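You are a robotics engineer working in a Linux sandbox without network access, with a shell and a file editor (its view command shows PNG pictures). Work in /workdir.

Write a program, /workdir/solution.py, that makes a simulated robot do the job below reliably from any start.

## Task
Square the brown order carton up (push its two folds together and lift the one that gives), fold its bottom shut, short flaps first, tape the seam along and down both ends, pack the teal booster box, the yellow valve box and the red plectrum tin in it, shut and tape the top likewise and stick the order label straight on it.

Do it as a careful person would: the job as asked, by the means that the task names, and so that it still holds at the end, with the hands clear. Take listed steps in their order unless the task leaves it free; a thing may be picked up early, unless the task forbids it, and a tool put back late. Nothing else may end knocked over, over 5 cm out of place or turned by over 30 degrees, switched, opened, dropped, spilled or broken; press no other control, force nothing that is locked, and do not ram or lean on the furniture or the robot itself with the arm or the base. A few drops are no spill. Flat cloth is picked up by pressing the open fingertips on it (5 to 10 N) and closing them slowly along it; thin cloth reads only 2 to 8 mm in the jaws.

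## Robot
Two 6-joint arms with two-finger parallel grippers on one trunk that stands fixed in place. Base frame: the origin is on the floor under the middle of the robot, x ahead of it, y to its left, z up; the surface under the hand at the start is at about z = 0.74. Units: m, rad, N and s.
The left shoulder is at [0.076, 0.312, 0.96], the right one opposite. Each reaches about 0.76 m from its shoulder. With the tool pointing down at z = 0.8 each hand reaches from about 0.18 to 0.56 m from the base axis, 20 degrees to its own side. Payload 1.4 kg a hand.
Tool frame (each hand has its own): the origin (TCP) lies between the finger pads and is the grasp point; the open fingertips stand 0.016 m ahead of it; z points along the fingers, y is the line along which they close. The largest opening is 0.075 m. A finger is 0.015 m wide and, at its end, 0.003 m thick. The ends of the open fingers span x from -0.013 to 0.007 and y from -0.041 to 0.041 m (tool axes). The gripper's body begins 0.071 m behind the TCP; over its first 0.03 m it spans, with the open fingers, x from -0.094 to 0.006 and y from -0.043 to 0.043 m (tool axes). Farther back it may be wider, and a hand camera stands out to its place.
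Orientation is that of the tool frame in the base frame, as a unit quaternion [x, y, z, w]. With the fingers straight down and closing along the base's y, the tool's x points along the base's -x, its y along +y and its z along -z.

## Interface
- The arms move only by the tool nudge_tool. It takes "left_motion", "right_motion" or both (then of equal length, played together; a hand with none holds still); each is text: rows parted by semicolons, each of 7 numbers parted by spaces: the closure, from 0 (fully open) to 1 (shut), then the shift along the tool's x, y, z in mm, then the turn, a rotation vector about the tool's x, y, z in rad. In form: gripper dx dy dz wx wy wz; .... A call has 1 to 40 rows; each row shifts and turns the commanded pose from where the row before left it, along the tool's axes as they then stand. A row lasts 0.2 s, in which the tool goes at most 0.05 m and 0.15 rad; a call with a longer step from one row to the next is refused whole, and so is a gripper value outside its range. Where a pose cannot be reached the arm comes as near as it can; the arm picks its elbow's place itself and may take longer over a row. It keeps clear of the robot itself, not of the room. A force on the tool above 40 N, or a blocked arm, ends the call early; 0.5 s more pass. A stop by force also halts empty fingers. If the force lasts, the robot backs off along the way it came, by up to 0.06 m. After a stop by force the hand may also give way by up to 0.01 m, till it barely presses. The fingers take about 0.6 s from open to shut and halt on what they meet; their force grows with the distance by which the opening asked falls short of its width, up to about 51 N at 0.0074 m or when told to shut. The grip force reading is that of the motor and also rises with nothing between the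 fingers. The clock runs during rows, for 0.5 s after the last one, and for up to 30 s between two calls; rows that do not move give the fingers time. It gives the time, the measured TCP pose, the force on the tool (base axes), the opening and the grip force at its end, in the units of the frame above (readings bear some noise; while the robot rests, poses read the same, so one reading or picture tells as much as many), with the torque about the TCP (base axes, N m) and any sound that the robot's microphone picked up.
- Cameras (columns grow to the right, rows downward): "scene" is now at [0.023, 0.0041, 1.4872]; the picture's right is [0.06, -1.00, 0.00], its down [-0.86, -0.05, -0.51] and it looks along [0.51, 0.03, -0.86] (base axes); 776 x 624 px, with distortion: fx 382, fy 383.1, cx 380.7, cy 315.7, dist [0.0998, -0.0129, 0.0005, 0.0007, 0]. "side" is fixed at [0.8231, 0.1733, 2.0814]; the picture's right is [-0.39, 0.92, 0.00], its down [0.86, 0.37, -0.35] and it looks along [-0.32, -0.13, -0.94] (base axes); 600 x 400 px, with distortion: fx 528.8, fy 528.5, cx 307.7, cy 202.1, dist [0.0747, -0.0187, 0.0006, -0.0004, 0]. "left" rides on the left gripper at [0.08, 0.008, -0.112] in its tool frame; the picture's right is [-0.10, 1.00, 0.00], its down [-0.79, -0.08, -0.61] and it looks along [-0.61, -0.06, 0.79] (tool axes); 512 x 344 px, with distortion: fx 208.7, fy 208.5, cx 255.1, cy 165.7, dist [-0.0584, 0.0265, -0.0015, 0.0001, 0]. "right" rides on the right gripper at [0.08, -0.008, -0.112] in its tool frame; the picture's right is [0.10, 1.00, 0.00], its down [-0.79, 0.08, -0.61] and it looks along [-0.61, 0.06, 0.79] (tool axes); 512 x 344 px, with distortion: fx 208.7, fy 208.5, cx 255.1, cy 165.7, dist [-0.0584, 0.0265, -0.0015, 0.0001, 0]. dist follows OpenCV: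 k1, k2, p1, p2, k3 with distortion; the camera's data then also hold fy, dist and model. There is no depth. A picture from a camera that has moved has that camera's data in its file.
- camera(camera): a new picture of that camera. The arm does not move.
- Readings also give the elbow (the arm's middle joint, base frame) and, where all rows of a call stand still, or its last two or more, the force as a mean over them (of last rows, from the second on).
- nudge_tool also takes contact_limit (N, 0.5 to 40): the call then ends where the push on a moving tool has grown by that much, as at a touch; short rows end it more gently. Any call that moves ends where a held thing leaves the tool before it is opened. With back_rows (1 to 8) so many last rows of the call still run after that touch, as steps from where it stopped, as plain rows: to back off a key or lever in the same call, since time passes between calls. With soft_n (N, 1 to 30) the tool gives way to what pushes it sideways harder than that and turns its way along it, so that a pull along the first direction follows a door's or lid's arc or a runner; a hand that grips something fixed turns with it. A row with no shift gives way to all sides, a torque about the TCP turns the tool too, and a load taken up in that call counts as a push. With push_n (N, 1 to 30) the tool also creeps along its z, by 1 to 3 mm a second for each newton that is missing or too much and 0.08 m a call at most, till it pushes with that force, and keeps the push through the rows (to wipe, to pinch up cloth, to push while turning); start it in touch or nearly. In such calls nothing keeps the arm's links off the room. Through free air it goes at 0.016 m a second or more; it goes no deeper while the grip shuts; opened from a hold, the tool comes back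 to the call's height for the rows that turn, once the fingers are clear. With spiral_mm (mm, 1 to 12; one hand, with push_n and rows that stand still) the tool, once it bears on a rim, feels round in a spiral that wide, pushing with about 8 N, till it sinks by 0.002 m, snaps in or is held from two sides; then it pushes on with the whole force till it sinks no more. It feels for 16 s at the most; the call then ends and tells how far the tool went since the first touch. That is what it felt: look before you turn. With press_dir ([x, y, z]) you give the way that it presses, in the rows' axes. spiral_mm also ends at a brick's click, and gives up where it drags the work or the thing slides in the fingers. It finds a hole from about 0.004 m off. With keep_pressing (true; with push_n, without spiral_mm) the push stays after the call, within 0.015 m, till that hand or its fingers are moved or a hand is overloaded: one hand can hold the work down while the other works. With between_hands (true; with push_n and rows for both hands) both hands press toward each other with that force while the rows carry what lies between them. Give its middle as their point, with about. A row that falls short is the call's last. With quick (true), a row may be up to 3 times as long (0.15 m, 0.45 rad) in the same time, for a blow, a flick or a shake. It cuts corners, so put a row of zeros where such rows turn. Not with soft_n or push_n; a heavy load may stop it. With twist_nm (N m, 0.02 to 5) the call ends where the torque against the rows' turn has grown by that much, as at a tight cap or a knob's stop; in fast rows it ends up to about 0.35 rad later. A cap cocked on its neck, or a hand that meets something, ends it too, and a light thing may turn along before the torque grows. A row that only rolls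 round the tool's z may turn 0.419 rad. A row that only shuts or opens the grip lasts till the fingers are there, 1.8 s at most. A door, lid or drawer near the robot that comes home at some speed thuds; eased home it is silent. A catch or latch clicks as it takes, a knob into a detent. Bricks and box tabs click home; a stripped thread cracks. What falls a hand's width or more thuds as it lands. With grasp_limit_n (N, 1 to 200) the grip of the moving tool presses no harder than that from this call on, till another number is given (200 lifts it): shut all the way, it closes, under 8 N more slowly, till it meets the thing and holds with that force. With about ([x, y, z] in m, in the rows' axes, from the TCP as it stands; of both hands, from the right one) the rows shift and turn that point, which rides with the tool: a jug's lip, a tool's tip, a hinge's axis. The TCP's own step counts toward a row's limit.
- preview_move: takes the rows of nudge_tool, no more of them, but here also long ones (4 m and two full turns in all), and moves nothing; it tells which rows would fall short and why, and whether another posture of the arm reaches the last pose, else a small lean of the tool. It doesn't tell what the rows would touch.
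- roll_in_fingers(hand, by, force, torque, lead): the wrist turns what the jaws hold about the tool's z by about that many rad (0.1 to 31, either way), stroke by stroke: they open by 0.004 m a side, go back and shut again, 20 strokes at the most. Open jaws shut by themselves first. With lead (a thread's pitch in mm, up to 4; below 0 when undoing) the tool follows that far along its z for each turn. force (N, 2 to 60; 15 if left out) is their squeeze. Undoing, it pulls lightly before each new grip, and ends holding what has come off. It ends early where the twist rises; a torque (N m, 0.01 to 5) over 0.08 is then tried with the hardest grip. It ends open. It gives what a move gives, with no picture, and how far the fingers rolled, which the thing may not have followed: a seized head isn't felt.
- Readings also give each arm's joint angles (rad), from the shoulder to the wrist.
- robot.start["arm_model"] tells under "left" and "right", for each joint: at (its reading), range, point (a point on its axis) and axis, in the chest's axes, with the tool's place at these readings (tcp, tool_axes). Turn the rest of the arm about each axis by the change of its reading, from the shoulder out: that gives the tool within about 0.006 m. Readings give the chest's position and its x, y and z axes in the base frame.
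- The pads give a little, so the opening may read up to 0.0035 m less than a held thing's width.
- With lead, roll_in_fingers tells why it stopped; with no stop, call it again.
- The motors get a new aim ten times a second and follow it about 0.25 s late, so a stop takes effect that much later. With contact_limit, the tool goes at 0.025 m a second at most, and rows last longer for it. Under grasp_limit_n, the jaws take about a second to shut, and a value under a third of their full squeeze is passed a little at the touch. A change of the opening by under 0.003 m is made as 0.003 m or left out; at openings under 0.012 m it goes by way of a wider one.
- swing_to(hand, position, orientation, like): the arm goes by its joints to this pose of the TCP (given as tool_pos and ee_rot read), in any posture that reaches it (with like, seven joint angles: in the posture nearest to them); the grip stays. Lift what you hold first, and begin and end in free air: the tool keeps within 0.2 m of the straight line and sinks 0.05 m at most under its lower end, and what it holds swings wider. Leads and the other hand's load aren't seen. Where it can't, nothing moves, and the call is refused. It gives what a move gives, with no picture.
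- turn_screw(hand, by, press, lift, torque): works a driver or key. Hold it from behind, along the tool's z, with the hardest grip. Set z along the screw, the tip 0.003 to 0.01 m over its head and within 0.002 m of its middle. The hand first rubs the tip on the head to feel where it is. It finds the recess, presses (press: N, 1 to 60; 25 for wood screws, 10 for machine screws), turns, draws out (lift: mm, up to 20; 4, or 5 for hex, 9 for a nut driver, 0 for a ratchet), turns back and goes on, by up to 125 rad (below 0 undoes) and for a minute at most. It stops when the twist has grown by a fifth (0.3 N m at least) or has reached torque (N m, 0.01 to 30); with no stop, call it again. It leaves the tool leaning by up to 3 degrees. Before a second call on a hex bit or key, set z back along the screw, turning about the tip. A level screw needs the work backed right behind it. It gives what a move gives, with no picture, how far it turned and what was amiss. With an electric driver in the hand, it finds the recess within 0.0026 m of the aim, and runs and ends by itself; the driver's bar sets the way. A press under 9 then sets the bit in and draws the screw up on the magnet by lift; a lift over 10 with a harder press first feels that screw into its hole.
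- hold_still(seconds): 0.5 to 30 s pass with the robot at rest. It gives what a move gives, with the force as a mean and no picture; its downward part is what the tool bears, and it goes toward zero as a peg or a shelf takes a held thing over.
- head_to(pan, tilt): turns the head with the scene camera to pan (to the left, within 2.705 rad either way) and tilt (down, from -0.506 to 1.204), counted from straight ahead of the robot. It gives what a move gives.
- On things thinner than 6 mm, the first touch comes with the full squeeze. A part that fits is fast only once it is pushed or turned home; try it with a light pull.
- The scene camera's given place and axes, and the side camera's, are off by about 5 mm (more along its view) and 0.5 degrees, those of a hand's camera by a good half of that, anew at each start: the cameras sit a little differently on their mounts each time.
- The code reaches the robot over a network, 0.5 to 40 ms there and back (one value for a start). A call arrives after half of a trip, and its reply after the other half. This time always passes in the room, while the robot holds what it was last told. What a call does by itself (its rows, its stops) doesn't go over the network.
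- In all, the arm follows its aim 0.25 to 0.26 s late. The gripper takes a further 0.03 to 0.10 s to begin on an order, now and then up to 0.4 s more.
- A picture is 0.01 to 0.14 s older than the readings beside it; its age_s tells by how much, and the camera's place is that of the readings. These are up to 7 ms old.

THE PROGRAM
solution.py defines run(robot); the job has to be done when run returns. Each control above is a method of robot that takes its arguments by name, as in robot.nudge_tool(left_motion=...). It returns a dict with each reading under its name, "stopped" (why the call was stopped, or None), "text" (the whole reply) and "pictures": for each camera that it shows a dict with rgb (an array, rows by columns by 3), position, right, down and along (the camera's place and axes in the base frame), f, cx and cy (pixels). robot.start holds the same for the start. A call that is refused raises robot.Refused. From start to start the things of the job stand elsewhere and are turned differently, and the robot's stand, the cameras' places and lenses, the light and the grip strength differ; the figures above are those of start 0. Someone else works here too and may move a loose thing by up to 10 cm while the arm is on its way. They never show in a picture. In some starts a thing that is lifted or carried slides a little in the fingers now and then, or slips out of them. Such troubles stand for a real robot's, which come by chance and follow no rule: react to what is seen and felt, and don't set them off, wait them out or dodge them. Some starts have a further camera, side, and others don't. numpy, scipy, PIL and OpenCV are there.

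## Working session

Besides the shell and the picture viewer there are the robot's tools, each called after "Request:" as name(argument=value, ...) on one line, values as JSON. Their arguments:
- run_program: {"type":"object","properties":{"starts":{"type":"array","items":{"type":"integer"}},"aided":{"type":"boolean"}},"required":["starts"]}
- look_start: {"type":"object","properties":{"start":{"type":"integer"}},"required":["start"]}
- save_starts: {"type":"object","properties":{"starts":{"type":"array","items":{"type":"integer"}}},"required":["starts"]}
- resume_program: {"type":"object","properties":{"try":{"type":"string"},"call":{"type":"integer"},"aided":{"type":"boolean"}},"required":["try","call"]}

Start 0 reads:
t: 0.0
left_tool_pos: [0.2448, 0.4828, 0.99]
left_ee_rot: [-0.006, 1.0, 0.003, -0.003]
left_wrist_force: [0.4, -0.1, 0.6]
left_moment: [0.04, 0.02, 0.01]
left_width: 0.0751
left_grasp_force: 0.1
left_joint angles: [-0.67, 0.082, 0.0, 1.702, 1.36, 1.581, -0.658]
left_elbow: [0.0921, 0.3262, 1.2229]
right_tool_pos: [0.2654, -0.057, 0.9835]
right_ee_rot: [-0.008, 1.0, -0.001, 0.001]
right_wrist_force: [1.1, -0.4, -0.7]
right_moment: [0.0, -0.04, -0.02]
right_width: 0.0751
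right_grasp_force: 0.0
right_joint angles: [0.775, 0.295, 0.0, 1.471, 1.375, 1.573, 0.759]
right_elbow: [0.129, -0.232, 1.2131]
chest position: [0.0, 0.0, 0.9601]
chest axes: [[1.0, 0.0, 0.0], [0.0, 1.0, 0.0], [0.0, 0.0, 1.0]]
head pan, tilt: [0.059, 1.037]
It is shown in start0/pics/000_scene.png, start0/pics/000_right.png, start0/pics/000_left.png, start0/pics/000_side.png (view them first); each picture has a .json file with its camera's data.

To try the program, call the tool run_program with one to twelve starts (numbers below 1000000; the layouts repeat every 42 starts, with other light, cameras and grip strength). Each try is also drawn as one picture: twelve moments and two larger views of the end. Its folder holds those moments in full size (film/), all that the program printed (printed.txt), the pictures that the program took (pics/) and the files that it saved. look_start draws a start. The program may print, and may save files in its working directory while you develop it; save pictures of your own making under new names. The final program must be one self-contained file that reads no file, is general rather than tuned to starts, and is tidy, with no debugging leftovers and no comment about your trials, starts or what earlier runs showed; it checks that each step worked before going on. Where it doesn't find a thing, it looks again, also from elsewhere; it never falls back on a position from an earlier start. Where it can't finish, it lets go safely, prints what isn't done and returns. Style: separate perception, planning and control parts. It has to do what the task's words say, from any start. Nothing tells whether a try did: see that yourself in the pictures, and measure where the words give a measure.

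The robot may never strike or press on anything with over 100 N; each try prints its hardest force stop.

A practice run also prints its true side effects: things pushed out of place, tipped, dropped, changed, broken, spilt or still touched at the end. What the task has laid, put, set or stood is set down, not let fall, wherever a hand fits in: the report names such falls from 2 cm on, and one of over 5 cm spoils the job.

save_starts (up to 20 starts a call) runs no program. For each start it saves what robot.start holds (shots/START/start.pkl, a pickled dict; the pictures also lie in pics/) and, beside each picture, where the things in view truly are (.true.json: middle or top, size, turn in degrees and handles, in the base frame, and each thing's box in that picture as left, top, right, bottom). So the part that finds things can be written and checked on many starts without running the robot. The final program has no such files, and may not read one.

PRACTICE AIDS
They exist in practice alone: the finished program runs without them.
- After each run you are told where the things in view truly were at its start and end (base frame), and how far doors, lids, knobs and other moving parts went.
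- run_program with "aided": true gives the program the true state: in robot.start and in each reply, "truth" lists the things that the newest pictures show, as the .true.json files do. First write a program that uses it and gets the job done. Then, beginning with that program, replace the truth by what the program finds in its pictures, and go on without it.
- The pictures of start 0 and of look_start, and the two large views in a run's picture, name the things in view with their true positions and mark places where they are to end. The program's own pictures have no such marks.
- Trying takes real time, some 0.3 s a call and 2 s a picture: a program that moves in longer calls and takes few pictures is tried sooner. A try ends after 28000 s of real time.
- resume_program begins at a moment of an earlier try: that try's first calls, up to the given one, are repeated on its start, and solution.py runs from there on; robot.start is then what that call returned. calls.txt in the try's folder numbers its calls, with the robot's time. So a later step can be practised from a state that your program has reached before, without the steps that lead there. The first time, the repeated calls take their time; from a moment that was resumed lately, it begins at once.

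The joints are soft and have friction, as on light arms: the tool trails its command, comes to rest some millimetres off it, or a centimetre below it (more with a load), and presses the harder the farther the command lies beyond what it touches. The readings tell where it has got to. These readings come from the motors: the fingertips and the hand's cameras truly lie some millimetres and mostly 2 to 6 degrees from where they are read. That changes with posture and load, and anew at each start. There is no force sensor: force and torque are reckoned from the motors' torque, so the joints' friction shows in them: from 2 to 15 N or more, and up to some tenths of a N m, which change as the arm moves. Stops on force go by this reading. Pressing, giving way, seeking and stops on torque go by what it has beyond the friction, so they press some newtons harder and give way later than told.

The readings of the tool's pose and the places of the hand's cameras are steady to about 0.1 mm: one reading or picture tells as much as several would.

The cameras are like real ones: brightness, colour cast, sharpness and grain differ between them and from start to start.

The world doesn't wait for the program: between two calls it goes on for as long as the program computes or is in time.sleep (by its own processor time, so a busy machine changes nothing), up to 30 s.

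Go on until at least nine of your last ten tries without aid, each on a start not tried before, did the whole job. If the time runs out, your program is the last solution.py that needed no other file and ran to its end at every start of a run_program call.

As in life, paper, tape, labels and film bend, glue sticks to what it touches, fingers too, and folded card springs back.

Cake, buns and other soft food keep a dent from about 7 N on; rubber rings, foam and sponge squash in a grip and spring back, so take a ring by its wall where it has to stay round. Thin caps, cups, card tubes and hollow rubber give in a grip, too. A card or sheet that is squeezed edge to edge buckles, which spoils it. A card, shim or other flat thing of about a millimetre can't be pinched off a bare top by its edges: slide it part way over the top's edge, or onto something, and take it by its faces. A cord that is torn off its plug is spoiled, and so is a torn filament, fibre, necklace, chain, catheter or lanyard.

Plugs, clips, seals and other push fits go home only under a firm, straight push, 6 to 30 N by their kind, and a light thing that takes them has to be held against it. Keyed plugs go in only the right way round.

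```bash
cd /workdir; ls -laR . | head -60; nproc; free -g; python3 -V; pip list 2>/dev/null
```

```text
.:
total 16
drwxr-xr-x  4 agent agent 4096 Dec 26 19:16 .
drwxr-xr-x 22 root  root  4096 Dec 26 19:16 ..
drwxr-xr-x  2 agent agent 4096 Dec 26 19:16 pics
drwxr-xr-x  3 agent agent 4096 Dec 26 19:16 start0

./pics:
total 8
drwxr-xr-x 2 agent agent 4096 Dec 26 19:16 .
drwxr-xr-x 4 agent agent 4096 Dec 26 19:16 ..

./start0:
total 12
drwxr-xr-x 3 agent agent 4096 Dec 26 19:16 .
drwxr-xr-x 4 agent agent 4096 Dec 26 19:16 ..
drwxr-xr-x 2 agent agent 4096 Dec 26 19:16 pics

./start0/pics:
total 1556
drwxr-xr-x 2 agent agent   4096 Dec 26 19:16 .
drwxr-xr-x 3 agent agent   4096 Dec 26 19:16 ..
-rw-r--r-- 1 agent agent    278 Jan  1  1970 000_left.json
-rw-r--r-- 1 agent agent 294710 Jan  1  1970 000_left.png
-rw-r--r-- 1 agent agent    279 Jan  1  1970 000_right.json
-rw-r--r-- 1 agent agent 272588 Jan  1  1970 000_right.png
-rw-r--r-- 1 agent agent    275 Jan  1  1970 000_scene.json
-rw-r--r-- 1 agent agent 598051 Jan  1  1970 000_scene.png
-rw-r--r-- 1 agent agent    277 Jan  1  1970 000_side.json
-rw-r--r-- 1 agent agent 394023 Jan  1  1970 000_side.png
2
               total        used        free      shared  buff/cache   available
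Mem:               3           0           3           0           0           3
Swap:              0           0           0
Python 3.13.15
```

View /workdir/start0/pics/000_scene.png

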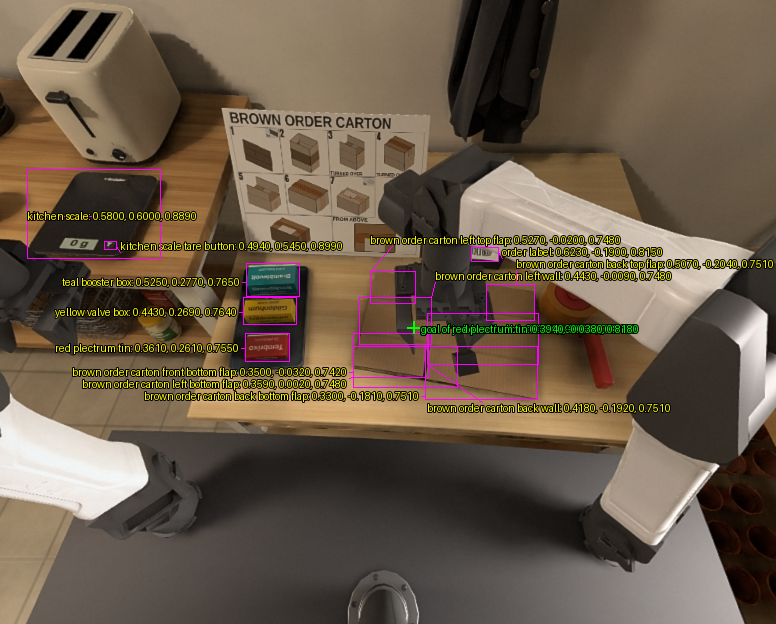

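View /workdir/start0/pics/000_side.png

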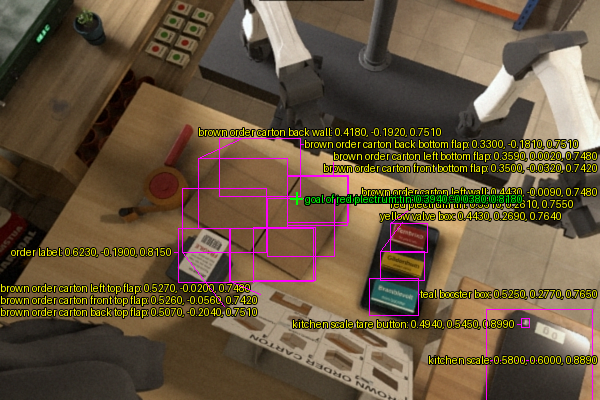

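View /workdir/start0/pics/000_left.png

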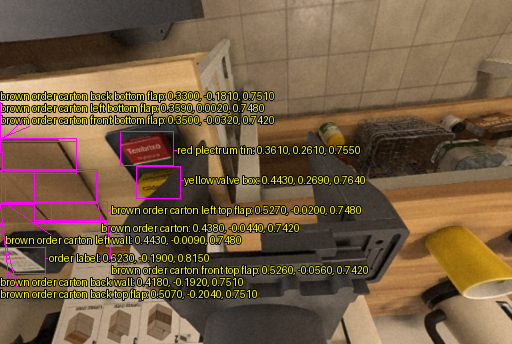

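View /workdir/start0/pics/000_right.png

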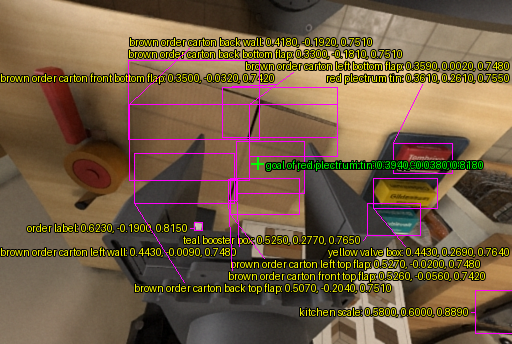

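Request:
save_starts(starts=[0,1,2,3,4,5,6,7,8,9,10,11,12,13,14,15,16,17,18,19])

```text
shots/0: start.pkl, pics/000_scene.true.json, pics/000_right.true.json, pics/000_left.true.json, pics/000_side.true.json
shots/1: start.pkl, pics/000_scene.true.json, pics/000_right.true.json, pics/000_left.true.json, pics/000_side.true.json
shots/2: start.pkl, pics/000_scene.true.json, pics/000_right.true.json, pics/000_left.true.json, pics/000_side.true.json
shots/3: start.pkl, pics/000_scene.true.json, pics/000_right.true.json, pics/000_left.true.json, pics/000_side.true.json
shots/4: start.pkl, pics/000_scene.true.json, pics/000_right.true.json, pics/000_left.true.json, pics/000_side.true.json
shots/5: start.pkl, pics/000_scene.true.json, pics/000_right.true.json, pics/000_left.true.json, pics/000_side.true.json
shots/6: start.pkl, pics/000_scene.true.json, pics/000_right.true.json, pics/000_left.true.json, pics/000_side.true.json
shots/7: start.pkl, pics/000_scene.true.json, pics/000_right.true.json, pics/000_left.true.json, pics/000_side.true.json
shots/8: start.pkl, pics/000_scene.true.json, pics/000_right.true.json, pics/000_left.true.json, pics/000_side.true.json
shots/9: start.pkl, pics/000_scene.true.json, pics/000_right.true.json, pics/000_left.true.json, pics/000_side.true.json
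shots/10: start.pkl, pics/000_scene.true.json, pics/000_right.true.json, pics/000_left.true.json, pics/000_side.true.json
shots/11: start.pkl, pics/000_scene.true.json, pics/000_right.true.json, pics/000_left.true.json, pics/000_side.true.json
shots/12: start.pkl, pics/000_scene.true.json, pics/000_right.true.json, pics/000_left.true.json, pics/000_side.true.json
shots/13: start.pkl, pics/000_scene.true.json, pics/000_right.true.json, pics/000_left.true.json, pics/000_side.true.json
shots/14: start.pkl, pics/000_scene.true.json, pics/000_right.true.json, pics/000_left.true.json, pics/000_side.true.json
shots/15: start.pkl, pics/000_scene.true.json, pics/000_right.true.json, pics/000_left.true.json, pics/000_side.true.json
shots/16: start.pkl, pics/000_scene.true.json, pics/000_right.true.json, pics/000_left.true.json, pics/000_side.true.json
shots/17: start.pkl, pics/000_scene.true.json, pics/000_right.true.json, pics/000_left.true.json, pics/000_side.true.json
shots/18: start.pkl, pics/000_scene.true.json, pics/000_right.true.json, pics/000_left.true.json, pics/000_side.true.json
shots/19: start.pkl, pics/000_scene.true.json, pics/000_right.true.json, pics/000_left.true.json, pics/000_side.true.json
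```

```bash
cd /workdir; cat start0/pics/*.json; python3 -c "
import numpy, scipy, cv2, PIL; print(numpy.__version__, scipy.__version__, cv2.__version__, PIL.__version__)"; python3 -c "import matplotlib" ; python3 -c "import mujoco"; which gcc g++
```

```text
{"position": [0.1654, 0.4889, 1.1026], "right": [0.0841, 0.9964, 0.0051], "down": [0.7924, -0.0699, 0.6059], "along": [0.6042, -0.0469, -0.7955], "f": 208.7, "cx": 255.1, "cy": 165.7, "fy": 208.5, "dist": [-0.0584, 0.0265, -0.0015, 0.0001, 0], "model": "radial", "age_s": 0.045}{"position": [0.1859, -0.0654, 1.0954], "right": [-0.1138, 0.9935, -0.0034], "down": [0.7849, 0.0921, 0.6129], "along": [0.6091, 0.0671, -0.7902], "f": 208.7, "cx": 255.1, "cy": 165.7, "fy": 208.5, "dist": [-0.0584, 0.0265, -0.0015, 0.0001, 0], "model": "radial", "age_s": 0.033}{"position": [0.023, 0.0041, 1.4872], "right": [0.0599, -0.9982, 0.0], "down": [-0.8595, -0.0516, -0.5085], "along": [0.5076, 0.0304, -0.8611], "f": 382.0, "cx": 380.7, "cy": 315.7, "fy": 383.1, "dist": [0.0998, -0.0129, 0.0005, 0.0007, 0], "model": "radial", "age_s": 0.032}{"position": [0.8231, 0.1733, 2.0814], "right": [-0.3894, 0.9211, 0.0], "down": [0.8641, 0.3654, -0.3461], "along": [-0.3188, -0.1348, -0.9382], "f": 528.8, "cx": 307.7, "cy": 202.1, "fy": 528.5, "dist": [0.0747, -0.0187, 0.0006, -0.0004, 0], "model": "radial", "age_s": 0.045}2.3.5 1.16.1 4.12.0 12.3.0Traceback (most recent call last):
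  File "<string>", line 1, in <module>
    import matplotlib
ModuleNotFoundError: No module named 'matplotlib'
which: no gcc in (/usr/local/sbin:/usr/local/bin:/usr/sbin:/usr/bin:/sbin:/bin)
which: no g++ in (/usr/local/sbin:/usr/local/bin:/usr/sbin:/usr/bin:/sbin:/bin)
```

```bash
cd /workdir; python3 -c "
import json,pickle
d=json.load(open('shots/0/pics/000_scene.true.json'))
print(type(d))
for t in (d if isinstance(d,list) else d.items()): print(t)
print()
d=json.load(open('shots/0/pics/000_side.true.json'))
for t in (d if isinstance(d,list) else d.items()): print(t)
s=pickle.load(open('shots/0/start.pkl','rb'))
for k,v in s.items():
    if k!='pictures': print(k,repr(v))
print({k:{a:(b if a!='rgb' else b.shape) for a,b in v.items()} for k,v in s['pictures'].items()})
"; ls shots/*/pics | head -30
```

```text
<class 'dict'>
('time_s', 0.0)
('things', [{'name': 'brown order carton', 'centre': [0.438, -0.044, 0.742], 'size': [0.22, 0.101, 0.004], 'yaw': -98.0, 'tilt': 0, 'foot_top_z': [0.74, 0.743]}, {'name': 'teal booster box', 'centre': [0.525, 0.277, 0.765], 'size': [0.105, 0.055, 0.042], 'yaw': 96.0, 'tilt': 0, 'foot_top_z': [0.744, 0.786], 'box': [246, 263, 299, 296]}, {'name': 'brown order carton inside', 'top': [0.394, -0.038, 0.818], 'size': [0.208, 0.138], 'yaw': -98.0}, {'name': 'yellow valve box', 'centre': [0.443, 0.269, 0.764], 'size': [0.1, 0.04, 0.04], 'yaw': 96.0, 'tilt': 0, 'foot_top_z': [0.744, 0.784], 'box': [243, 297, 296, 324]}, {'name': 'red plectrum tin', 'centre': [0.361, 0.261, 0.755], 'size': [0.085, 0.052, 0.022], 'yaw': 96.0, 'tilt': 0, 'foot_top_z': [0.744, 0.766], 'box': [245, 333, 289, 361]}, {'name': 'order label', 'centre': [0.623, -0.19, 0.815], 'size': [0.076, 0.114, 0.0], 'yaw': -95.0, 'tilt': 0, 'foot_top_z': [0.814, 0.816], 'box':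 [471, 247, 498, 261]}, {'name': 'brown order carton front bottom flap', 'centre': [0.35, -0.032, 0.742], 'handles': [[0.326, 0.007, 0.742]], 'moves': 'turns', 'axis': [0.13, 0.99, 0.0], 'pivot': [0.388, -0.037, 0.742], 'now': 0.0, 'shut_open': [90.0, 0.0], 'box': [353, 346, 457, 387]}, {'name': 'brown order carton left bottom flap', 'centre': [0.359, 0.002, 0.748], 'handles': [[0.326, -0.018, 0.749]], 'moves': 'turns', 'axis': [-0.13, -0.99, 0.03], 'pivot': [0.397, -0.003, 0.748], 'now': 0.0, 'shut_open': [90.0, 0.0], 'box': [353, 333, 428, 377]}, {'name': 'brown order carton back bottom flap', 'centre': [0.33, -0.181, 0.751], 'handles': [[0.296, -0.212, 0.751]], 'moves': 'turns', 'axis': [-0.13, -0.99, 0.0], 'pivot': [0.368, -0.186, 0.751], 'now': 0.0, 'shut_open': [90.0, 0.0], 'box': [425, 346, 537, 399]}, {'name': 'kitchen scale tare button', 'centre': [0.494, 0.545, 0.899], 'handles': [[0.494, 0.545, 0.901]], 'moves': 'slides', 'axis': [0.0, 0.0, -1.0], 'now': -0.0, 'shut_open': [0.0, 0.002], 'box': [104, 241, 116, 249]}, {'name': 'brown order carton left wall', 'centre': [0.443, -0.009, 0.748], 'moves': 'turns', 'axis': [-0.99, 0.13, 0.0], 'pivot': [0.433, -0.083, 0.749], 'now': 2.0, 'shut_open': [90.0, 0.0], 'box': [359, 297, 431, 344]}, {'name': 'brown order carton back wall', 'centre': [0.418, -0.192, 0.751], 'moves': 'turns', 'axis': [-0.99, 0.13, 0.0], 'pivot': [0.404, -0.301, 0.749], 'now': 178.0, 'shut_open': [90.0, 0.0], 'box': [427, 313, 538, 364]}, {'name': 'brown order carton left top flap', 'centre': [0.527, -0.02, 0.748], 'handles': [[0.557, -0.024, 0.748]], 'moves': 'turns', 'axis': [0.13, 0.99, -0.03], 'pivot': [0.489, -0.015, 0.748], 'now': 0.0, 'shut_open': [90.0, 0.0], 'box': [370, 271, 415, 303]}, {'name': 'brown order carton front top flap', 'centre':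 [0.526, -0.056, 0.742], 'handles': [[0.556, -0.06, 0.742]], 'moves': 'turns', 'axis': [-0.13, -0.99, 0.0], 'pivot': [0.489, -0.051, 0.742], 'now': 0.0, 'shut_open': [90.0, 0.0]}, {'name': 'brown order carton back top flap', 'centre': [0.507, -0.204, 0.751], 'handles': [[0.536, -0.208, 0.751]], 'moves': 'turns', 'axis': [0.13, 0.99, 0.0], 'pivot': [0.469, -0.199, 0.751], 'now': 0.0, 'shut_open': [90.0, 0.0], 'box': [486, 284, 534, 320]}, {'name': 'kitchen scale', 'centre': [0.58, 0.6, 0.889], 'size': [0.17, 0.22, 0.018], 'yaw': -90.0, 'tilt': 0, 'foot_top_z': [0.88, 0.898], 'box': [27, 169, 160, 258]}])

('time_s', 0.0)
('things', [{'name': 'brown order carton', 'centre': [0.438, -0.044, 0.742], 'size': [0.22, 0.101, 0.004], 'yaw': -98.0, 'tilt': 0, 'foot_top_z': [0.74, 0.743]}, {'name': 'teal booster box', 'centre': [0.525, 0.277, 0.765], 'size': [0.105, 0.055, 0.042], 'yaw': 96.0, 'tilt': 0, 'foot_top_z': [0.744, 0.786], 'box': [369, 278, 418, 315]}, {'name': 'brown order carton inside', 'top': [0.394, -0.038, 0.818], 'size': [0.208, 0.138], 'yaw': -98.0}, {'name': 'yellow valve box', 'centre': [0.443, 0.269, 0.764], 'size': [0.1, 0.04, 0.04], 'yaw': 96.0, 'tilt': 0, 'foot_top_z': [0.744, 0.784], 'box': [380, 251, 424, 280]}, {'name': 'red plectrum tin', 'centre': [0.361, 0.261, 0.755], 'size': [0.085, 0.052, 0.022], 'yaw': 96.0, 'tilt': 0, 'foot_top_z': [0.744, 0.766], 'box': [390, 223, 427, 252]}, {'name': 'order label', 'centre': [0.623, -0.19, 0.815], 'size': [0.076, 0.114, 0.0], 'yaw': -95.0, 'tilt': 0, 'foot_top_z': [0.814, 0.816], 'box': [178, 228, 229, 282]}, {'name': 'brown order carton front bottom flap', 'centre': [0.35, -0.032, 0.742], 'handles': [[0.326, 0.007, 0.742]], 'moves': 'turns', 'axis': [0.13, 0.99, 0.0], 'pivot': [0.388, -0.037, 0.742], 'now': 0.0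, 'shut_open': [90.0, 0.0], 'box': [287, 175, 348, 222]}, {'name': 'brown order carton left bottom flap', 'centre': [0.359, 0.002, 0.748], 'handles': [[0.326, -0.018, 0.749]], 'moves': 'turns', 'axis': [-0.13, -0.99, 0.03], 'pivot': [0.397, -0.003, 0.748], 'now': 0.0, 'shut_open': [90.0, 0.0], 'box': [287, 176, 347, 225]}, {'name': 'brown order carton back bottom flap', 'centre': [0.33, -0.181, 0.751], 'handles': [[0.296, -0.212, 0.751]], 'moves': 'turns', 'axis': [-0.13, -0.99, 0.0], 'pivot': [0.368, -0.186, 0.751], 'now': 0.0, 'shut_open': [90.0, 0.0], 'box': [219, 138, 300, 196]}, {'name': 'kitchen scale tare button', 'centre': [0.494, 0.545, 0.899], 'handles': [[0.494, 0.545, 0.901]], 'moves': 'slides', 'axis': [0.0, 0.0, -1.0], 'now': -0.0, 'shut_open': [0.0, 0.002], 'box': [521, 318, 529, 327]}, {'name': 'brown order carton left wall', 'centre': [0.443, -0.009, 0.748], 'moves': 'turns', 'axis': [-0.99, 0.13, 0.0], 'pivot': [0.433, -0.083, 0.749], 'now': 2.0, 'shut_open': [90.0, 0.0], 'box': [267, 198, 334, 256]}, {'name': 'brown order carton back wall', 'centre': [0.418, -0.192, 0.751], 'moves': 'turns', 'axis': [-0.99, 0.13, 0.0], 'pivot': [0.404, -0.301, 0.749], 'now': 178.0, 'shut_open': [90.0, 0.0], 'box': [198, 158, 287, 228]}, {'name': 'brown order carton left top flap', 'centre': [0.527, -0.02, 0.748], 'handles': [[0.557, -0.024, 0.748]], 'moves': 'turns', 'axis': [0.13, 0.99, -0.03], 'pivot': [0.489, -0.015, 0.748], 'now': 0.0, 'shut_open': [90.0, 0.0], 'box': [253, 227, 315, 280]}, {'name': 'brown order carton front top flap', 'centre': [0.526, -0.056, 0.742], 'handles': [[0.556, -0.06, 0.742]], 'moves': 'turns', 'axis': [-0.13, -0.99, 0.0], 'pivot': [0.489, -0.051, 0.742], 'now': 0.0, 'shut_open': [90.0, 0.0], 'box': [230, 228, 313, 281]}, {'name': 'brown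 order carton back top flap', 'centre': [0.507, -0.204, 0.751], 'handles': [[0.536, -0.208, 0.751]], 'moves': 'turns', 'axis': [0.13, 0.99, 0.0], 'pivot': [0.469, -0.199, 0.751], 'now': 0.0, 'shut_open': [90.0, 0.0], 'box': [182, 188, 266, 252]}, {'name': 'kitchen scale', 'centre': [0.58, 0.6, 0.889], 'size': [0.17, 0.22, 0.018], 'yaw': -90.0, 'tilt': 0, 'foot_top_z': [0.88, 0.898], 'box': [486, 309, 592, 408]}])
stopped None
text 't: 0.0\nleft_tool_pos: [0.2448, 0.4828, 0.99]\nleft_ee_rot: [-0.006, 1.0, 0.003, -0.003]\nleft_wrist_force: [0.4, -0.1, 0.6]\nleft_moment: [0.04, 0.02, 0.01]\nleft_width: 0.0751\nleft_grasp_force: 0.1\nleft_joint angles: [-0.67, 0.082, 0.0, 1.702, 1.36, 1.581, -0.658]\nleft_elbow: [0.0921, 0.3262, 1.2229]\nright_tool_pos: [0.2654, -0.057, 0.9835]\nright_ee_rot: [-0.008, 1.0, -0.001, 0.001]\nright_wrist_force: [1.1, -0.4, -0.7]\nright_moment: [0.0, -0.04, -0.02]\nright_width: 0.0751\nright_grasp_force: 0.0\nright_joint angles: [0.775, 0.295, 0.0, 1.471, 1.375, 1.573, 0.759]\nright_elbow: [0.129, -0.232, 1.2131]\nchest position: [0.0, 0.0, 0.9601]\nchest axes: [[1.0, 0.0, 0.0], [0.0, 1.0, 0.0], [0.0, 0.0, 1.0]]\nhead pan, tilt: [0.059, 1.037]'
t 0.0
left_tool_pos [0.2448, 0.4828, 0.99]
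left_ee_rot [-0.006, 1.0, 0.003, -0.003]
left_wrist_force [0.4, -0.1, 0.6]
left_moment [0.04, 0.02, 0.01]
left_width 0.0751
left_grasp_force 0.1
left_joint angles [-0.67, 0.082, 0.0, 1.702, 1.36, 1.581, -0.658]
left_elbow [0.0921, 0.3262, 1.2229]
right_tool_pos [0.2654, -0.057, 0.9835]
right_ee_rot [-0.008, 1.0, -0.001, 0.001]
right_wrist_force [1.1, -0.4, -0.7]
right_moment [0.0, -0.04, -0.02]
right_width 0.0751
right_grasp_force 0.0
right_joint angles [0.775, 0.295, 0.0, 1.471, 1.375, 1.573, 0.759]
right_elbow [0.129, -0.232, 1.2131]
chest position [0.0, 0.0, 0.9601]
chest axes [[1.0, 0.0, 0.0], [0.0, 1.0, 0.0], [0.0, 0.0, 1.0]]
head pan, tilt [0.059, 1.037]
arm_model {'left': {'at': [-0.67038, 0.08133, 0.0, 1.7017, 1.35996, 1.58109, -0.65834], 'range': [[-2.58309, 3.01942], [-1.53589, 2.05949], [0.0, 0.0], [0.03491, 3.05433], [-1.53589, 1.53589], [0.03491, 3.10669], [-2.05949, 2.05949]], 'point': [[0.06, 0.3, -0.0409], [0.0757, 0.3124, 0.0], [0.0757, 0.3124, 0.0], [0.0925, 0.3257, 0.2631], [0.2901, 0.4824, 0.2702], [0.3209, 0.5069, 0.1961], [0.2897, 0.4826, 0.1609]], 'axis': [[0.0, 0.0, -1.0], [-0.6213, 0.7836, 0.0], [0.0, 0.0, 0.0], [-0.6213, 0.7836, 0.0], [-0.6213, 0.7836, 0.0], [0.7836, 0.6213, -0.0013], [0.0074, -0.0072, 0.9999]], 'slides': [False, False, False, False, False, False, False], 'tcp': [0.2447, 0.483, 0.0302], 'tool_axes': [[-0.9999, -0.012, 0.0073], [-0.012, 0.9999, 0.0073], [-0.0074, 0.0072, -0.9999]]}, 'right': {'at': [0.77458, 0.29479, 0.0, 1.47114, 1.37602, 1.57289, 0.75957], 'range': [[-2.58309, 3.01942], [-1.53589, 2.05949], [0.0, 0.0], [0.03491, 3.05433], [-1.53589, 1.53589], [0.03491, 3.10669], [-2.05949, 2.05949]], 'point': [[0.06, -0.3, -0.0409], [0.0743, -0.286, 0.0], [0.0743, -0.286, 0.0], [0.1291, -0.2324, 0.2526], [0.3092, -0.0561, 0.264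], [0.3374, -0.0285, 0.19], [0.3093, -0.0562, 0.1547]], 'axis': [[0.0, 0.0, 1.0], [-0.6994, 0.7148, 0.0], [0.0, 0.0, 0.0], [-0.6994, 0.7148, 0.0], [-0.6994, 0.7148, 0.0], [-0.7148, -0.6994, 0.0002], [0.0013, -0.0016, -1.0]], 'slides': [False, False, False, False, False, False, False], 'tcp': [0.2654, -0.0571, 0.0236], 'tool_axes': [[-0.9999, -0.0149, -0.0013], [-0.0149, 0.9999, -0.0016], [0.0013, -0.0016, -1.0]]}}
{'scene': {'position': array([0.023 , 0.0041, 1.4872]), 'right': array([ 0.0599, -0.9982,  0.    ]), 'down': array([-0.8595, -0.0516, -0.5085]), 'along': array([ 0.5076,  0.0304, -0.8611]), 'f': 382.0, 'cx': 380.7, 'cy': 315.7, 'fy': 383.1, 'dist': array([ 0.0998, -0.0129,  0.0005,  0.0007,  0.    ]), 'model': 'radial', 'age_s': 0.032, 'rgb': (624, 776, 3)}, 'right': {'position': array([ 0.1859, -0.0654,  1.0954]), 'right': array([-0.1138,  0.9935, -0.0034]), 'down': array([0.7849, 0.0921, 0.6129]), 'along': array([ 0.6091,  0.0671, -0.7902]), 'f': 208.7, 'cx': 255.1, 'cy': 165.7, 'fy': 208.5, 'dist': array([-0.0584,  0.0265, -0.0015,  0.0001,  0.    ]), 'model': 'radial', 'age_s': 0.033, 'rgb': (344, 512, 3)}, 'left': {'position': array([0.1654, 0.4889, 1.1026]), 'right': array([0.0841, 0.9964, 0.0051]), 'down': array([ 0.7924, -0.0699,  0.6059]), 'along': array([ 0.6042, -0.0469, -0.7955]), 'f': 208.7, 'cx': 255.1, 'cy': 165.7, 'fy': 208.5, 'dist': array([-0.0584,  0.0265, -0.0015,  0.0001,  0.    ]), 'model': 'radial', 'age_s': 0.045, 'rgb': (344, 512, 3)}, 'side': {'position': array([0.8231, 0.1733, 2.0814]), 'right': array([-0.3894,  0.9211,  0.    ]), 'down': array([ 0.8641,  0.3654, -0.3461]), 'along': array([-0.3188, -0.1348, -0.9382]), 'f': 528.8, 'cx': 307.7, 'cy': 202.1, 'fy': 528.5, 'dist': array([ 0.0747, -0.0187,  0.0006, -0.0004,  0.    ]), 'model':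 'radial', 'age_s': 0.045, 'rgb': (400, 600, 3)}}
shots/0/pics:
000_left.json
000_left.png
000_left.true.json
000_right.json
000_right.png
000_right.true.json
000_scene.json
000_scene.png
000_scene.true.json
000_side.json
000_side.png
000_side.true.json

shots/1/pics:
000_left.json
000_left.png
000_left.true.json
000_right.json
000_right.png
000_right.true.json
000_scene.json
000_scene.png
000_scene.true.json
000_side.json
000_side.png
000_side.true.json

shots/10/pics:
000_left.json
```

```bash
cd /workdir; mkdir -p tmp; python3 -c "
import cv2,numpy as np
im=cv2.imread('shots/0/pics/000_scene.png')
c=im[100:270,215:440]
cv2.imwrite('tmp/a.png',cv2.resize(c,None,fx=6,fy=6,interpolation=cv2.INTER_CUBIC))
ims=[cv2.imread(f'shots/{i}/pics/000_scene.png') for i in range(6)]
cv2.imwrite('tmp/b.png',np.vstack([np.hstack(ims[0:2]),np.hstack(ims[2:4]),np.hstack(ims[4:6])]))
"
```

```text
(no output)
```

View /workdir/tmp/a.png

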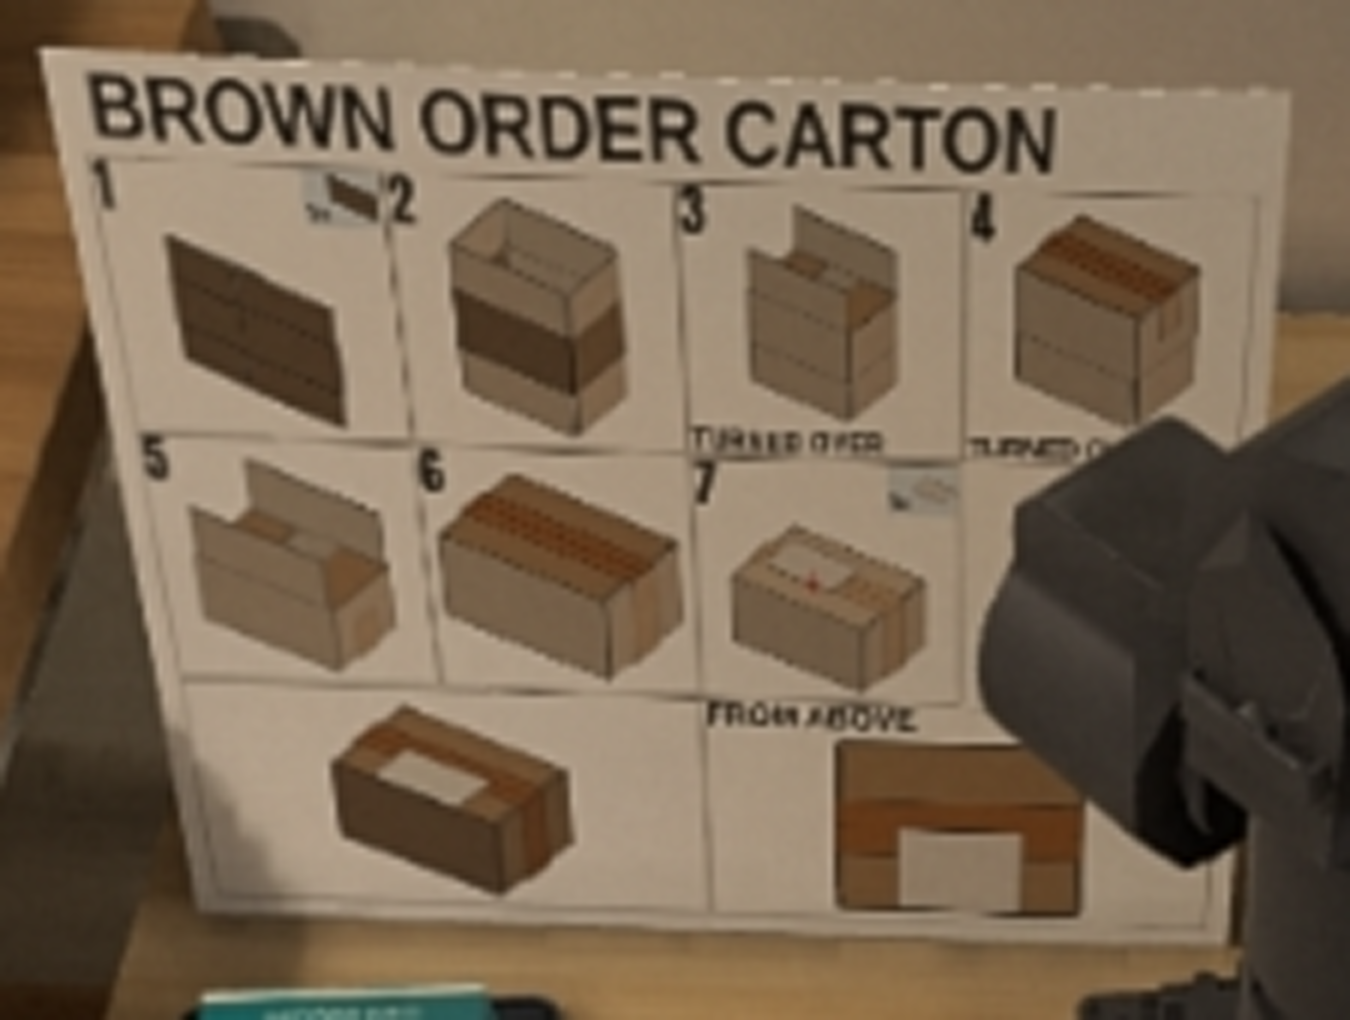

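View /workdir/tmp/b.png

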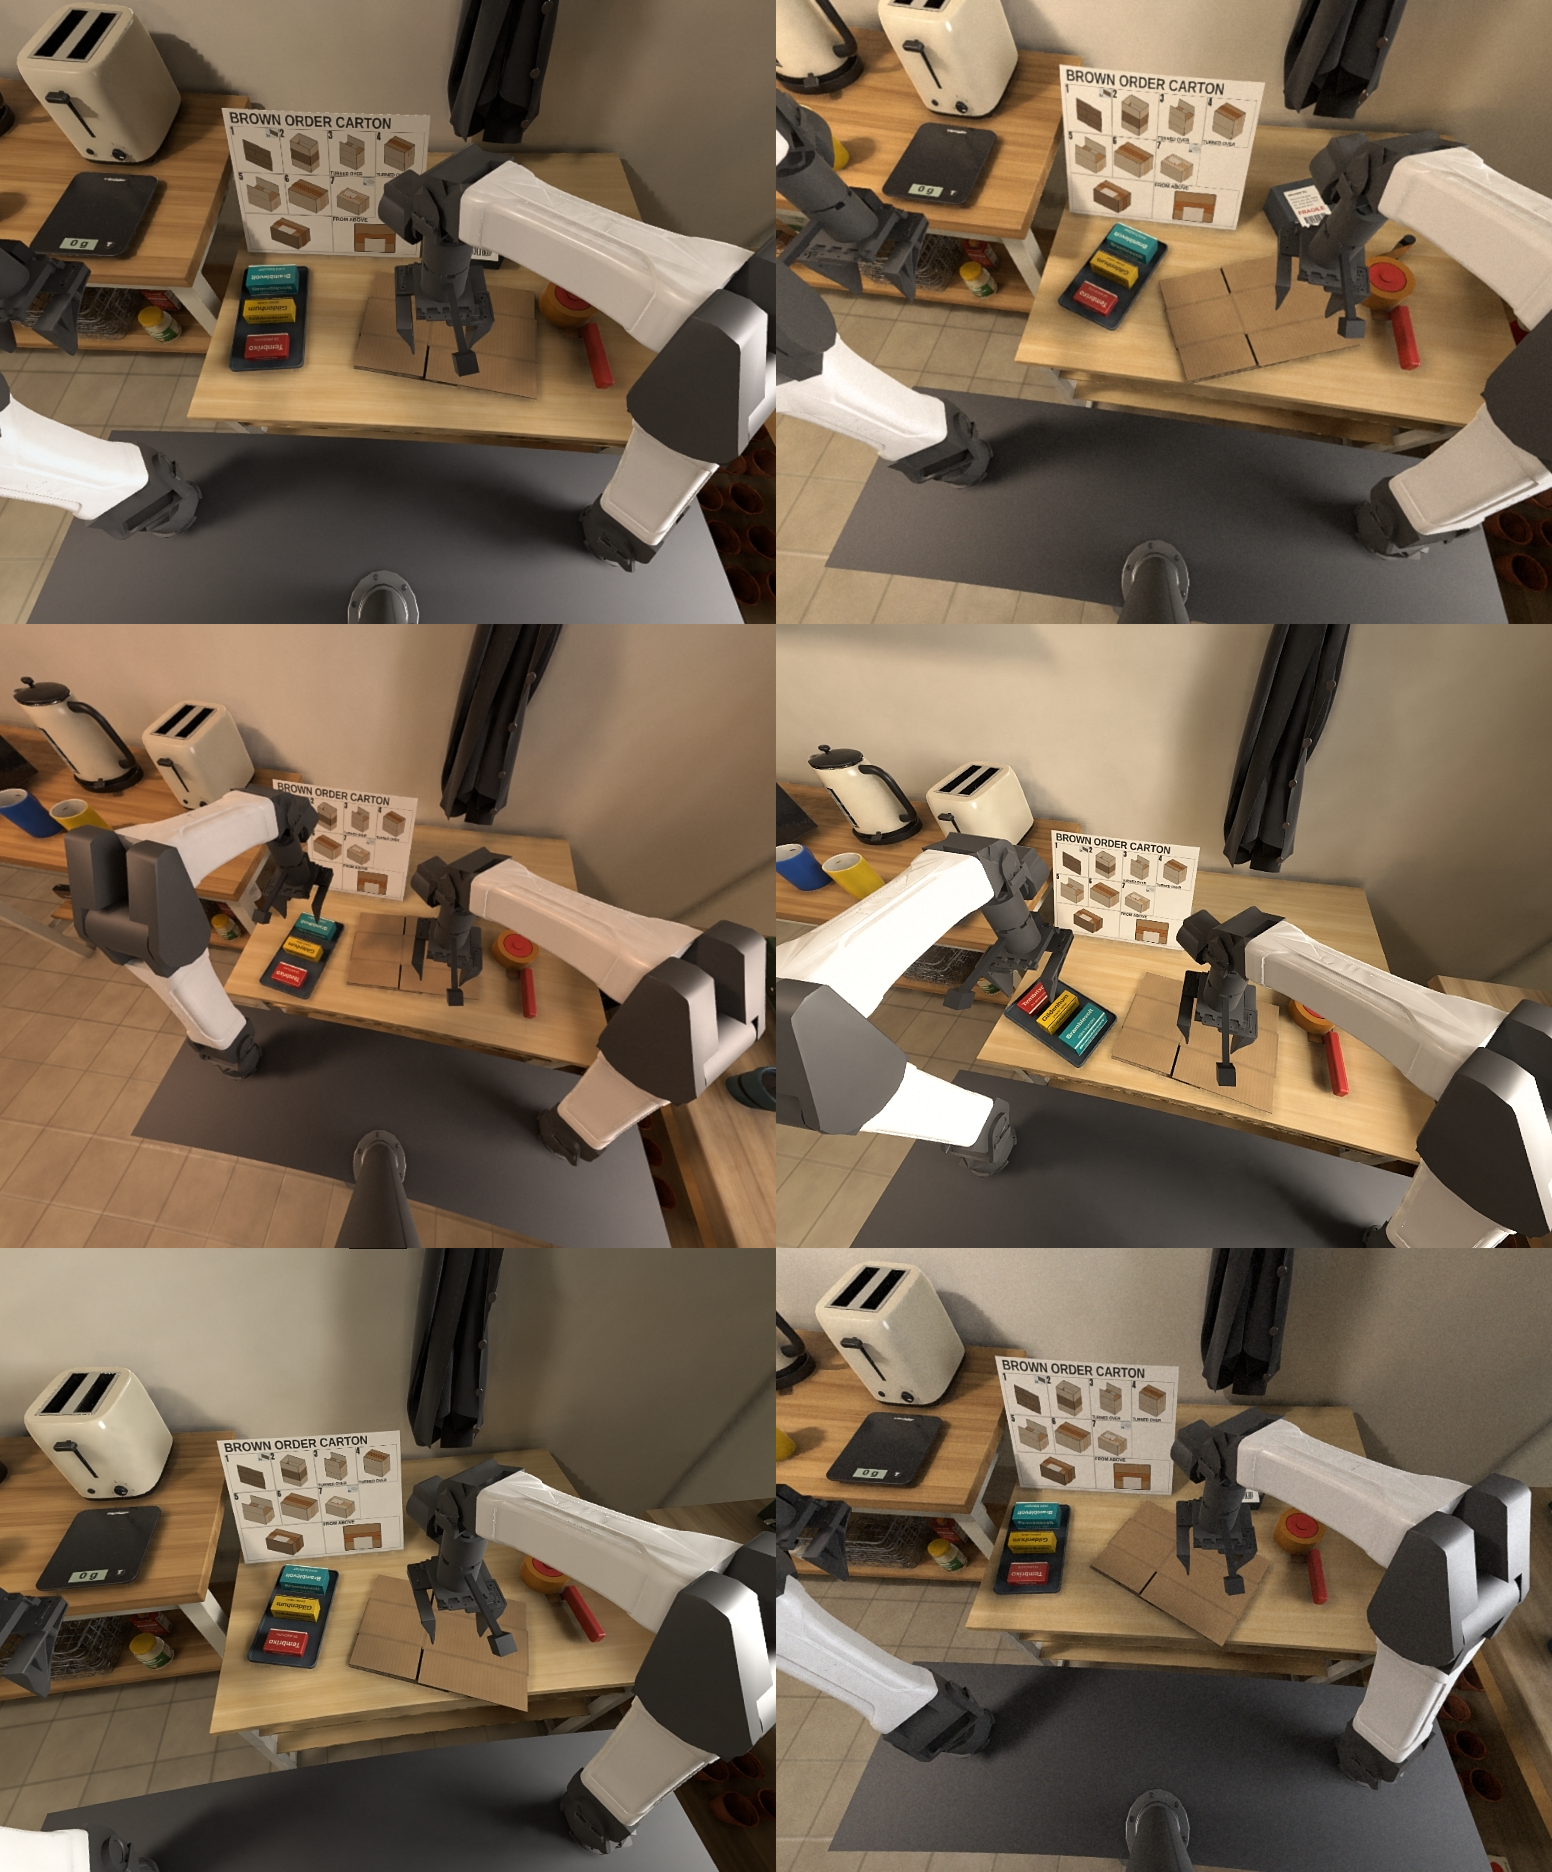

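Request:
save_starts(starts=[20,21,22,23,24,25,26,27,28,29,30,31,32,33,34,35,36,37,38,39])

```text
shots/20: start.pkl, pics/000_scene.true.json, pics/000_right.true.json, pics/000_left.true.json, pics/000_side.true.json
shots/21: start.pkl, pics/000_scene.true.json, pics/000_right.true.json, pics/000_left.true.json, pics/000_side.true.json
shots/22: start.pkl, pics/000_scene.true.json, pics/000_right.true.json, pics/000_left.true.json, pics/000_side.true.json
shots/23: start.pkl, pics/000_scene.true.json, pics/000_right.true.json, pics/000_left.true.json, pics/000_side.true.json
shots/24: start.pkl, pics/000_scene.true.json, pics/000_right.true.json, pics/000_left.true.json, pics/000_side.true.json
shots/25: start.pkl, pics/000_scene.true.json, pics/000_right.true.json, pics/000_left.true.json, pics/000_side.true.json
shots/26: start.pkl, pics/000_scene.true.json, pics/000_right.true.json, pics/000_left.true.json, pics/000_side.true.json
shots/27: start.pkl, pics/000_scene.true.json, pics/000_right.true.json, pics/000_left.true.json, pics/000_side.true.json
shots/28: start.pkl, pics/000_scene.true.json, pics/000_right.true.json, pics/000_left.true.json, pics/000_side.true.json
shots/29: start.pkl, pics/000_scene.true.json, pics/000_right.true.json, pics/000_left.true.json, pics/000_side.true.json
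shots/30: start.pkl, pics/000_scene.true.json, pics/000_right.true.json, pics/000_left.true.json, pics/000_side.true.json
shots/31: start.pkl, pics/000_scene.true.json, pics/000_right.true.json, pics/000_left.true.json, pics/000_side.true.json
shots/32: start.pkl, pics/000_scene.true.json, pics/000_right.true.json, pics/000_left.true.json, pics/000_side.true.json
shots/33: start.pkl, pics/000_scene.true.json, pics/000_right.true.json, pics/000_left.true.json, pics/000_side.true.json
shots/34: start.pkl, pics/000_scene.true.json, pics/000_right.true.json, pics/000_left.true.json, pics/000_side.true.json
shots/35: start.pkl, pics/000_scene.true.json, pics/000_right.true.json, pics/000_left.true.json, pics/000_side.true.json
shots/36: start.pkl, pics/000_scene.true.json, pics/000_right.true.json, pics/000_left.true.json, pics/000_side.true.json
shots/37: start.pkl, pics/000_scene.true.json, pics/000_right.true.json, pics/000_left.true.json, pics/000_side.true.json
shots/38: start.pkl, pics/000_scene.true.json, pics/000_right.true.json, pics/000_left.true.json, pics/000_side.true.json
shots/39: start.pkl, pics/000_scene.true.json, pics/000_right.true.json, pics/000_left.true.json, pics/000_side.true.json
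```

Request:
save_starts(starts=[40,41,42,43])

```text
shots/40: start.pkl, pics/000_scene.true.json, pics/000_right.true.json, pics/000_left.true.json, pics/000_side.true.json
shots/41: start.pkl, pics/000_scene.true.json, pics/000_right.true.json, pics/000_left.true.json, pics/000_side.true.json
shots/42: start.pkl, pics/000_scene.true.json, pics/000_right.true.json, pics/000_left.true.json, pics/000_side.true.json
shots/43: start.pkl, pics/000_scene.true.json, pics/000_right.true.json, pics/000_left.true.json, pics/000_side.true.json
```

```bash
cd /workdir; python3 -c "
import json,pickle,glob
for i in range(44):
    T={}
    for f in glob.glob(f'shots/{i}/pics/*.true.json'):
        for t in json.load(open(f))['things']: T[t['name']]=t
    s=pickle.load(open(f'shots/{i}/start.pkl','rb'))
    g=lambda n: (' '.join('%.3f'%v for v in T[n]['centre'])+' %4.0f'%T[n]['yaw']) if n in T else '-'
    print(i,'C',g('brown order carton'),T['brown order carton']['size'],'| T',g('teal booster box'),'| R',g('red plectrum tin'),'| L',g('order label'), '| lw',T['brown order carton left wall']['centre'][:2], 'f',s['pictures']['scene']['f'], [n for n in T if 'carton' not in n and n not in('teal booster box','red plectrum tin','order label','yellow valve box','kitchen scale','kitchen scale tare button')])
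"
```

```text
0 C 0.438 -0.044 0.742  -98 [0.22, 0.101, 0.004] | T 0.525 0.277 0.765   96 | R 0.361 0.261 0.755   96 | L 0.623 -0.190 0.815  -95 | lw [0.443, -0.009] f 382.0 []
1 C 0.419 -0.077 0.742  -69 [0.22, 0.101, 0.004] | T 0.578 0.142 0.765   70 | R 0.423 0.200 0.755   70 | L 0.694 -0.252 0.815  -67 | lw [0.406, -0.044] f 381.6 []
2 C 0.429 0.063 0.742  -86 [0.22, 0.101, 0.004] | T 0.451 0.294 0.765   81 | R 0.288 0.320 0.755   81 | L 0.622 -0.152 0.815  -88 | lw [0.427, 0.098] f 279.2 ['order tray', 'red tape gun']
3 C 0.385 0.058 0.742  -97 [0.22, 0.101, 0.004] | T 0.318 0.260 0.765  -21 | R 0.378 0.413 0.755  -21 | L 0.618 -0.114 0.815 -111 | lw [0.389, 0.093] f 314.9 ['order tray', 'red tape gun']
4 C 0.437 -0.125 0.742 -111 [0.22, 0.101, 0.004] | T 0.583 0.112 0.765   76 | R 0.424 0.153 0.755   76 | L 0.681 -0.318 0.815  -55 | lw [0.449, -0.093] f 357.3 []
5 C 0.485 0.036 0.742 -120 [0.22, 0.101, 0.004] | T 0.560 0.342 0.765   95 | R 0.395 0.328 0.755   95 | L 0.651 -0.176 0.815  -87 | lw [0.502, 0.067] f 344.1 []
6 C 0.420 0.006 0.742  -96 [0.22, 0.101, 0.004] | T 0.353 0.250 0.765  -90 | R 0.518 0.250 0.755  -90 | L 0.656 -0.179 0.815 -101 | lw [0.424, 0.041] f 280.7 ['order tray', 'red tape gun']
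7 C 0.360 0.031 0.742 -100 [0.22, 0.101, 0.004] | T 0.353 0.250 0.765  -90 | R 0.518 0.250 0.755  -90 | L 0.625 -0.191 0.815  -72 | lw [0.366, 0.065] f 336.9 ['order tray']
8 C 0.465 0.090 0.742  -90 [0.22, 0.101, 0.004] | T 0.403 0.350 0.765  -90 | R 0.568 0.350 0.755  -90 | L 0.669 -0.150 0.815  -90 | lw [0.465, 0.125] f 268.5 ['order tray', 'red tape gun']Traceback (most recent call last):
  File "<string>", line 9, in <module>
    print(i,'C',g('brown order carton'),T['brown order carton']['size'],'| T',g('teal booster box'),'| R',g('red plectrum tin'),'| L',g('order label'), '| lw',T['brown order carton left wall']['centre'][:2], 'f',s['pictures']['scene']['f'], [n for n in T if 'carton' not in n and n not in('teal booster box','red plectrum tin','order label','yellow valve box','kitchen scale','kitchen scale tare button')])
                                                                                                                                                               ~^^^^^^^^^^^^^^^^^^^^^^^^^^^^^^^^
KeyError: 'brown order carton left wall'
```

```bash
cd /workdir; cat > tmp/ortho.py <<'E'
import cv2,numpy as np,pickle,sys
def project(cam,P):
    P=np.asarray(P,float); d=P-np.asarray(cam['position'])
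    x=d@np.asarray(cam['right']);y=d@np.asarray(cam['down']);z=d@np.asarray(cam['along'])
    x=x/z;y=y/z
    k1,k2,p1,p2,k3=cam['dist'];r2=x*x+y*y;g=1+k1*r2+k2*r2*r2+k3*r2**3
    return np.stack([cam['f']*(x*g+2*p1*x*y+p2*(r2+2*x*x))+cam['cx'],cam['fy']*(y*g+p1*(r2+2*y*y)+2*p2*x*y)+cam['cy']],-1)
def ortho(cam,z,x0=0.15,x1=0.85,y0=-0.65,y1=0.5,res=0.002):
    xs=np.arange(x1,x0,-res);ys=np.arange(y1,y0,-res)
    X,Y=np.meshgrid(xs,ys,indexing='ij')
    uv=project(cam,np.stack([X,Y,np.full_like(X,z)],-1)).astype(np.float32)
    return cv2.remap(np.ascontiguousarray(cam['rgb'][...,::-1]),uv[...,0],uv[...,1],cv2.INTER_CUBIC)
E
python3 -c "
import sys; sys.path.insert(0,'tmp')
from ortho import *
ims=[]
for i in range(42):
    s=pickle.load(open(f'shots/{i}/start.pkl','rb'))
    o=ortho(s['pictures']['side'],0.745,res=0.003)
    cv2.putText(o,str(i),(5,20),0,0.7,(0,255,255),2)
    ims.append(o)
cv2.imwrite('tmp/a.png',np.vstack([np.hstack(ims[r*4:r*4+4]) for r in range(6)]))
ims+= [ims[0]*0]*2
cv2.imwrite('tmp/b.png',np.vstack([np.hstack(ims[r*4:r*4+4]) for r in range(6,11)]))
"
```

```text
(no output)
```

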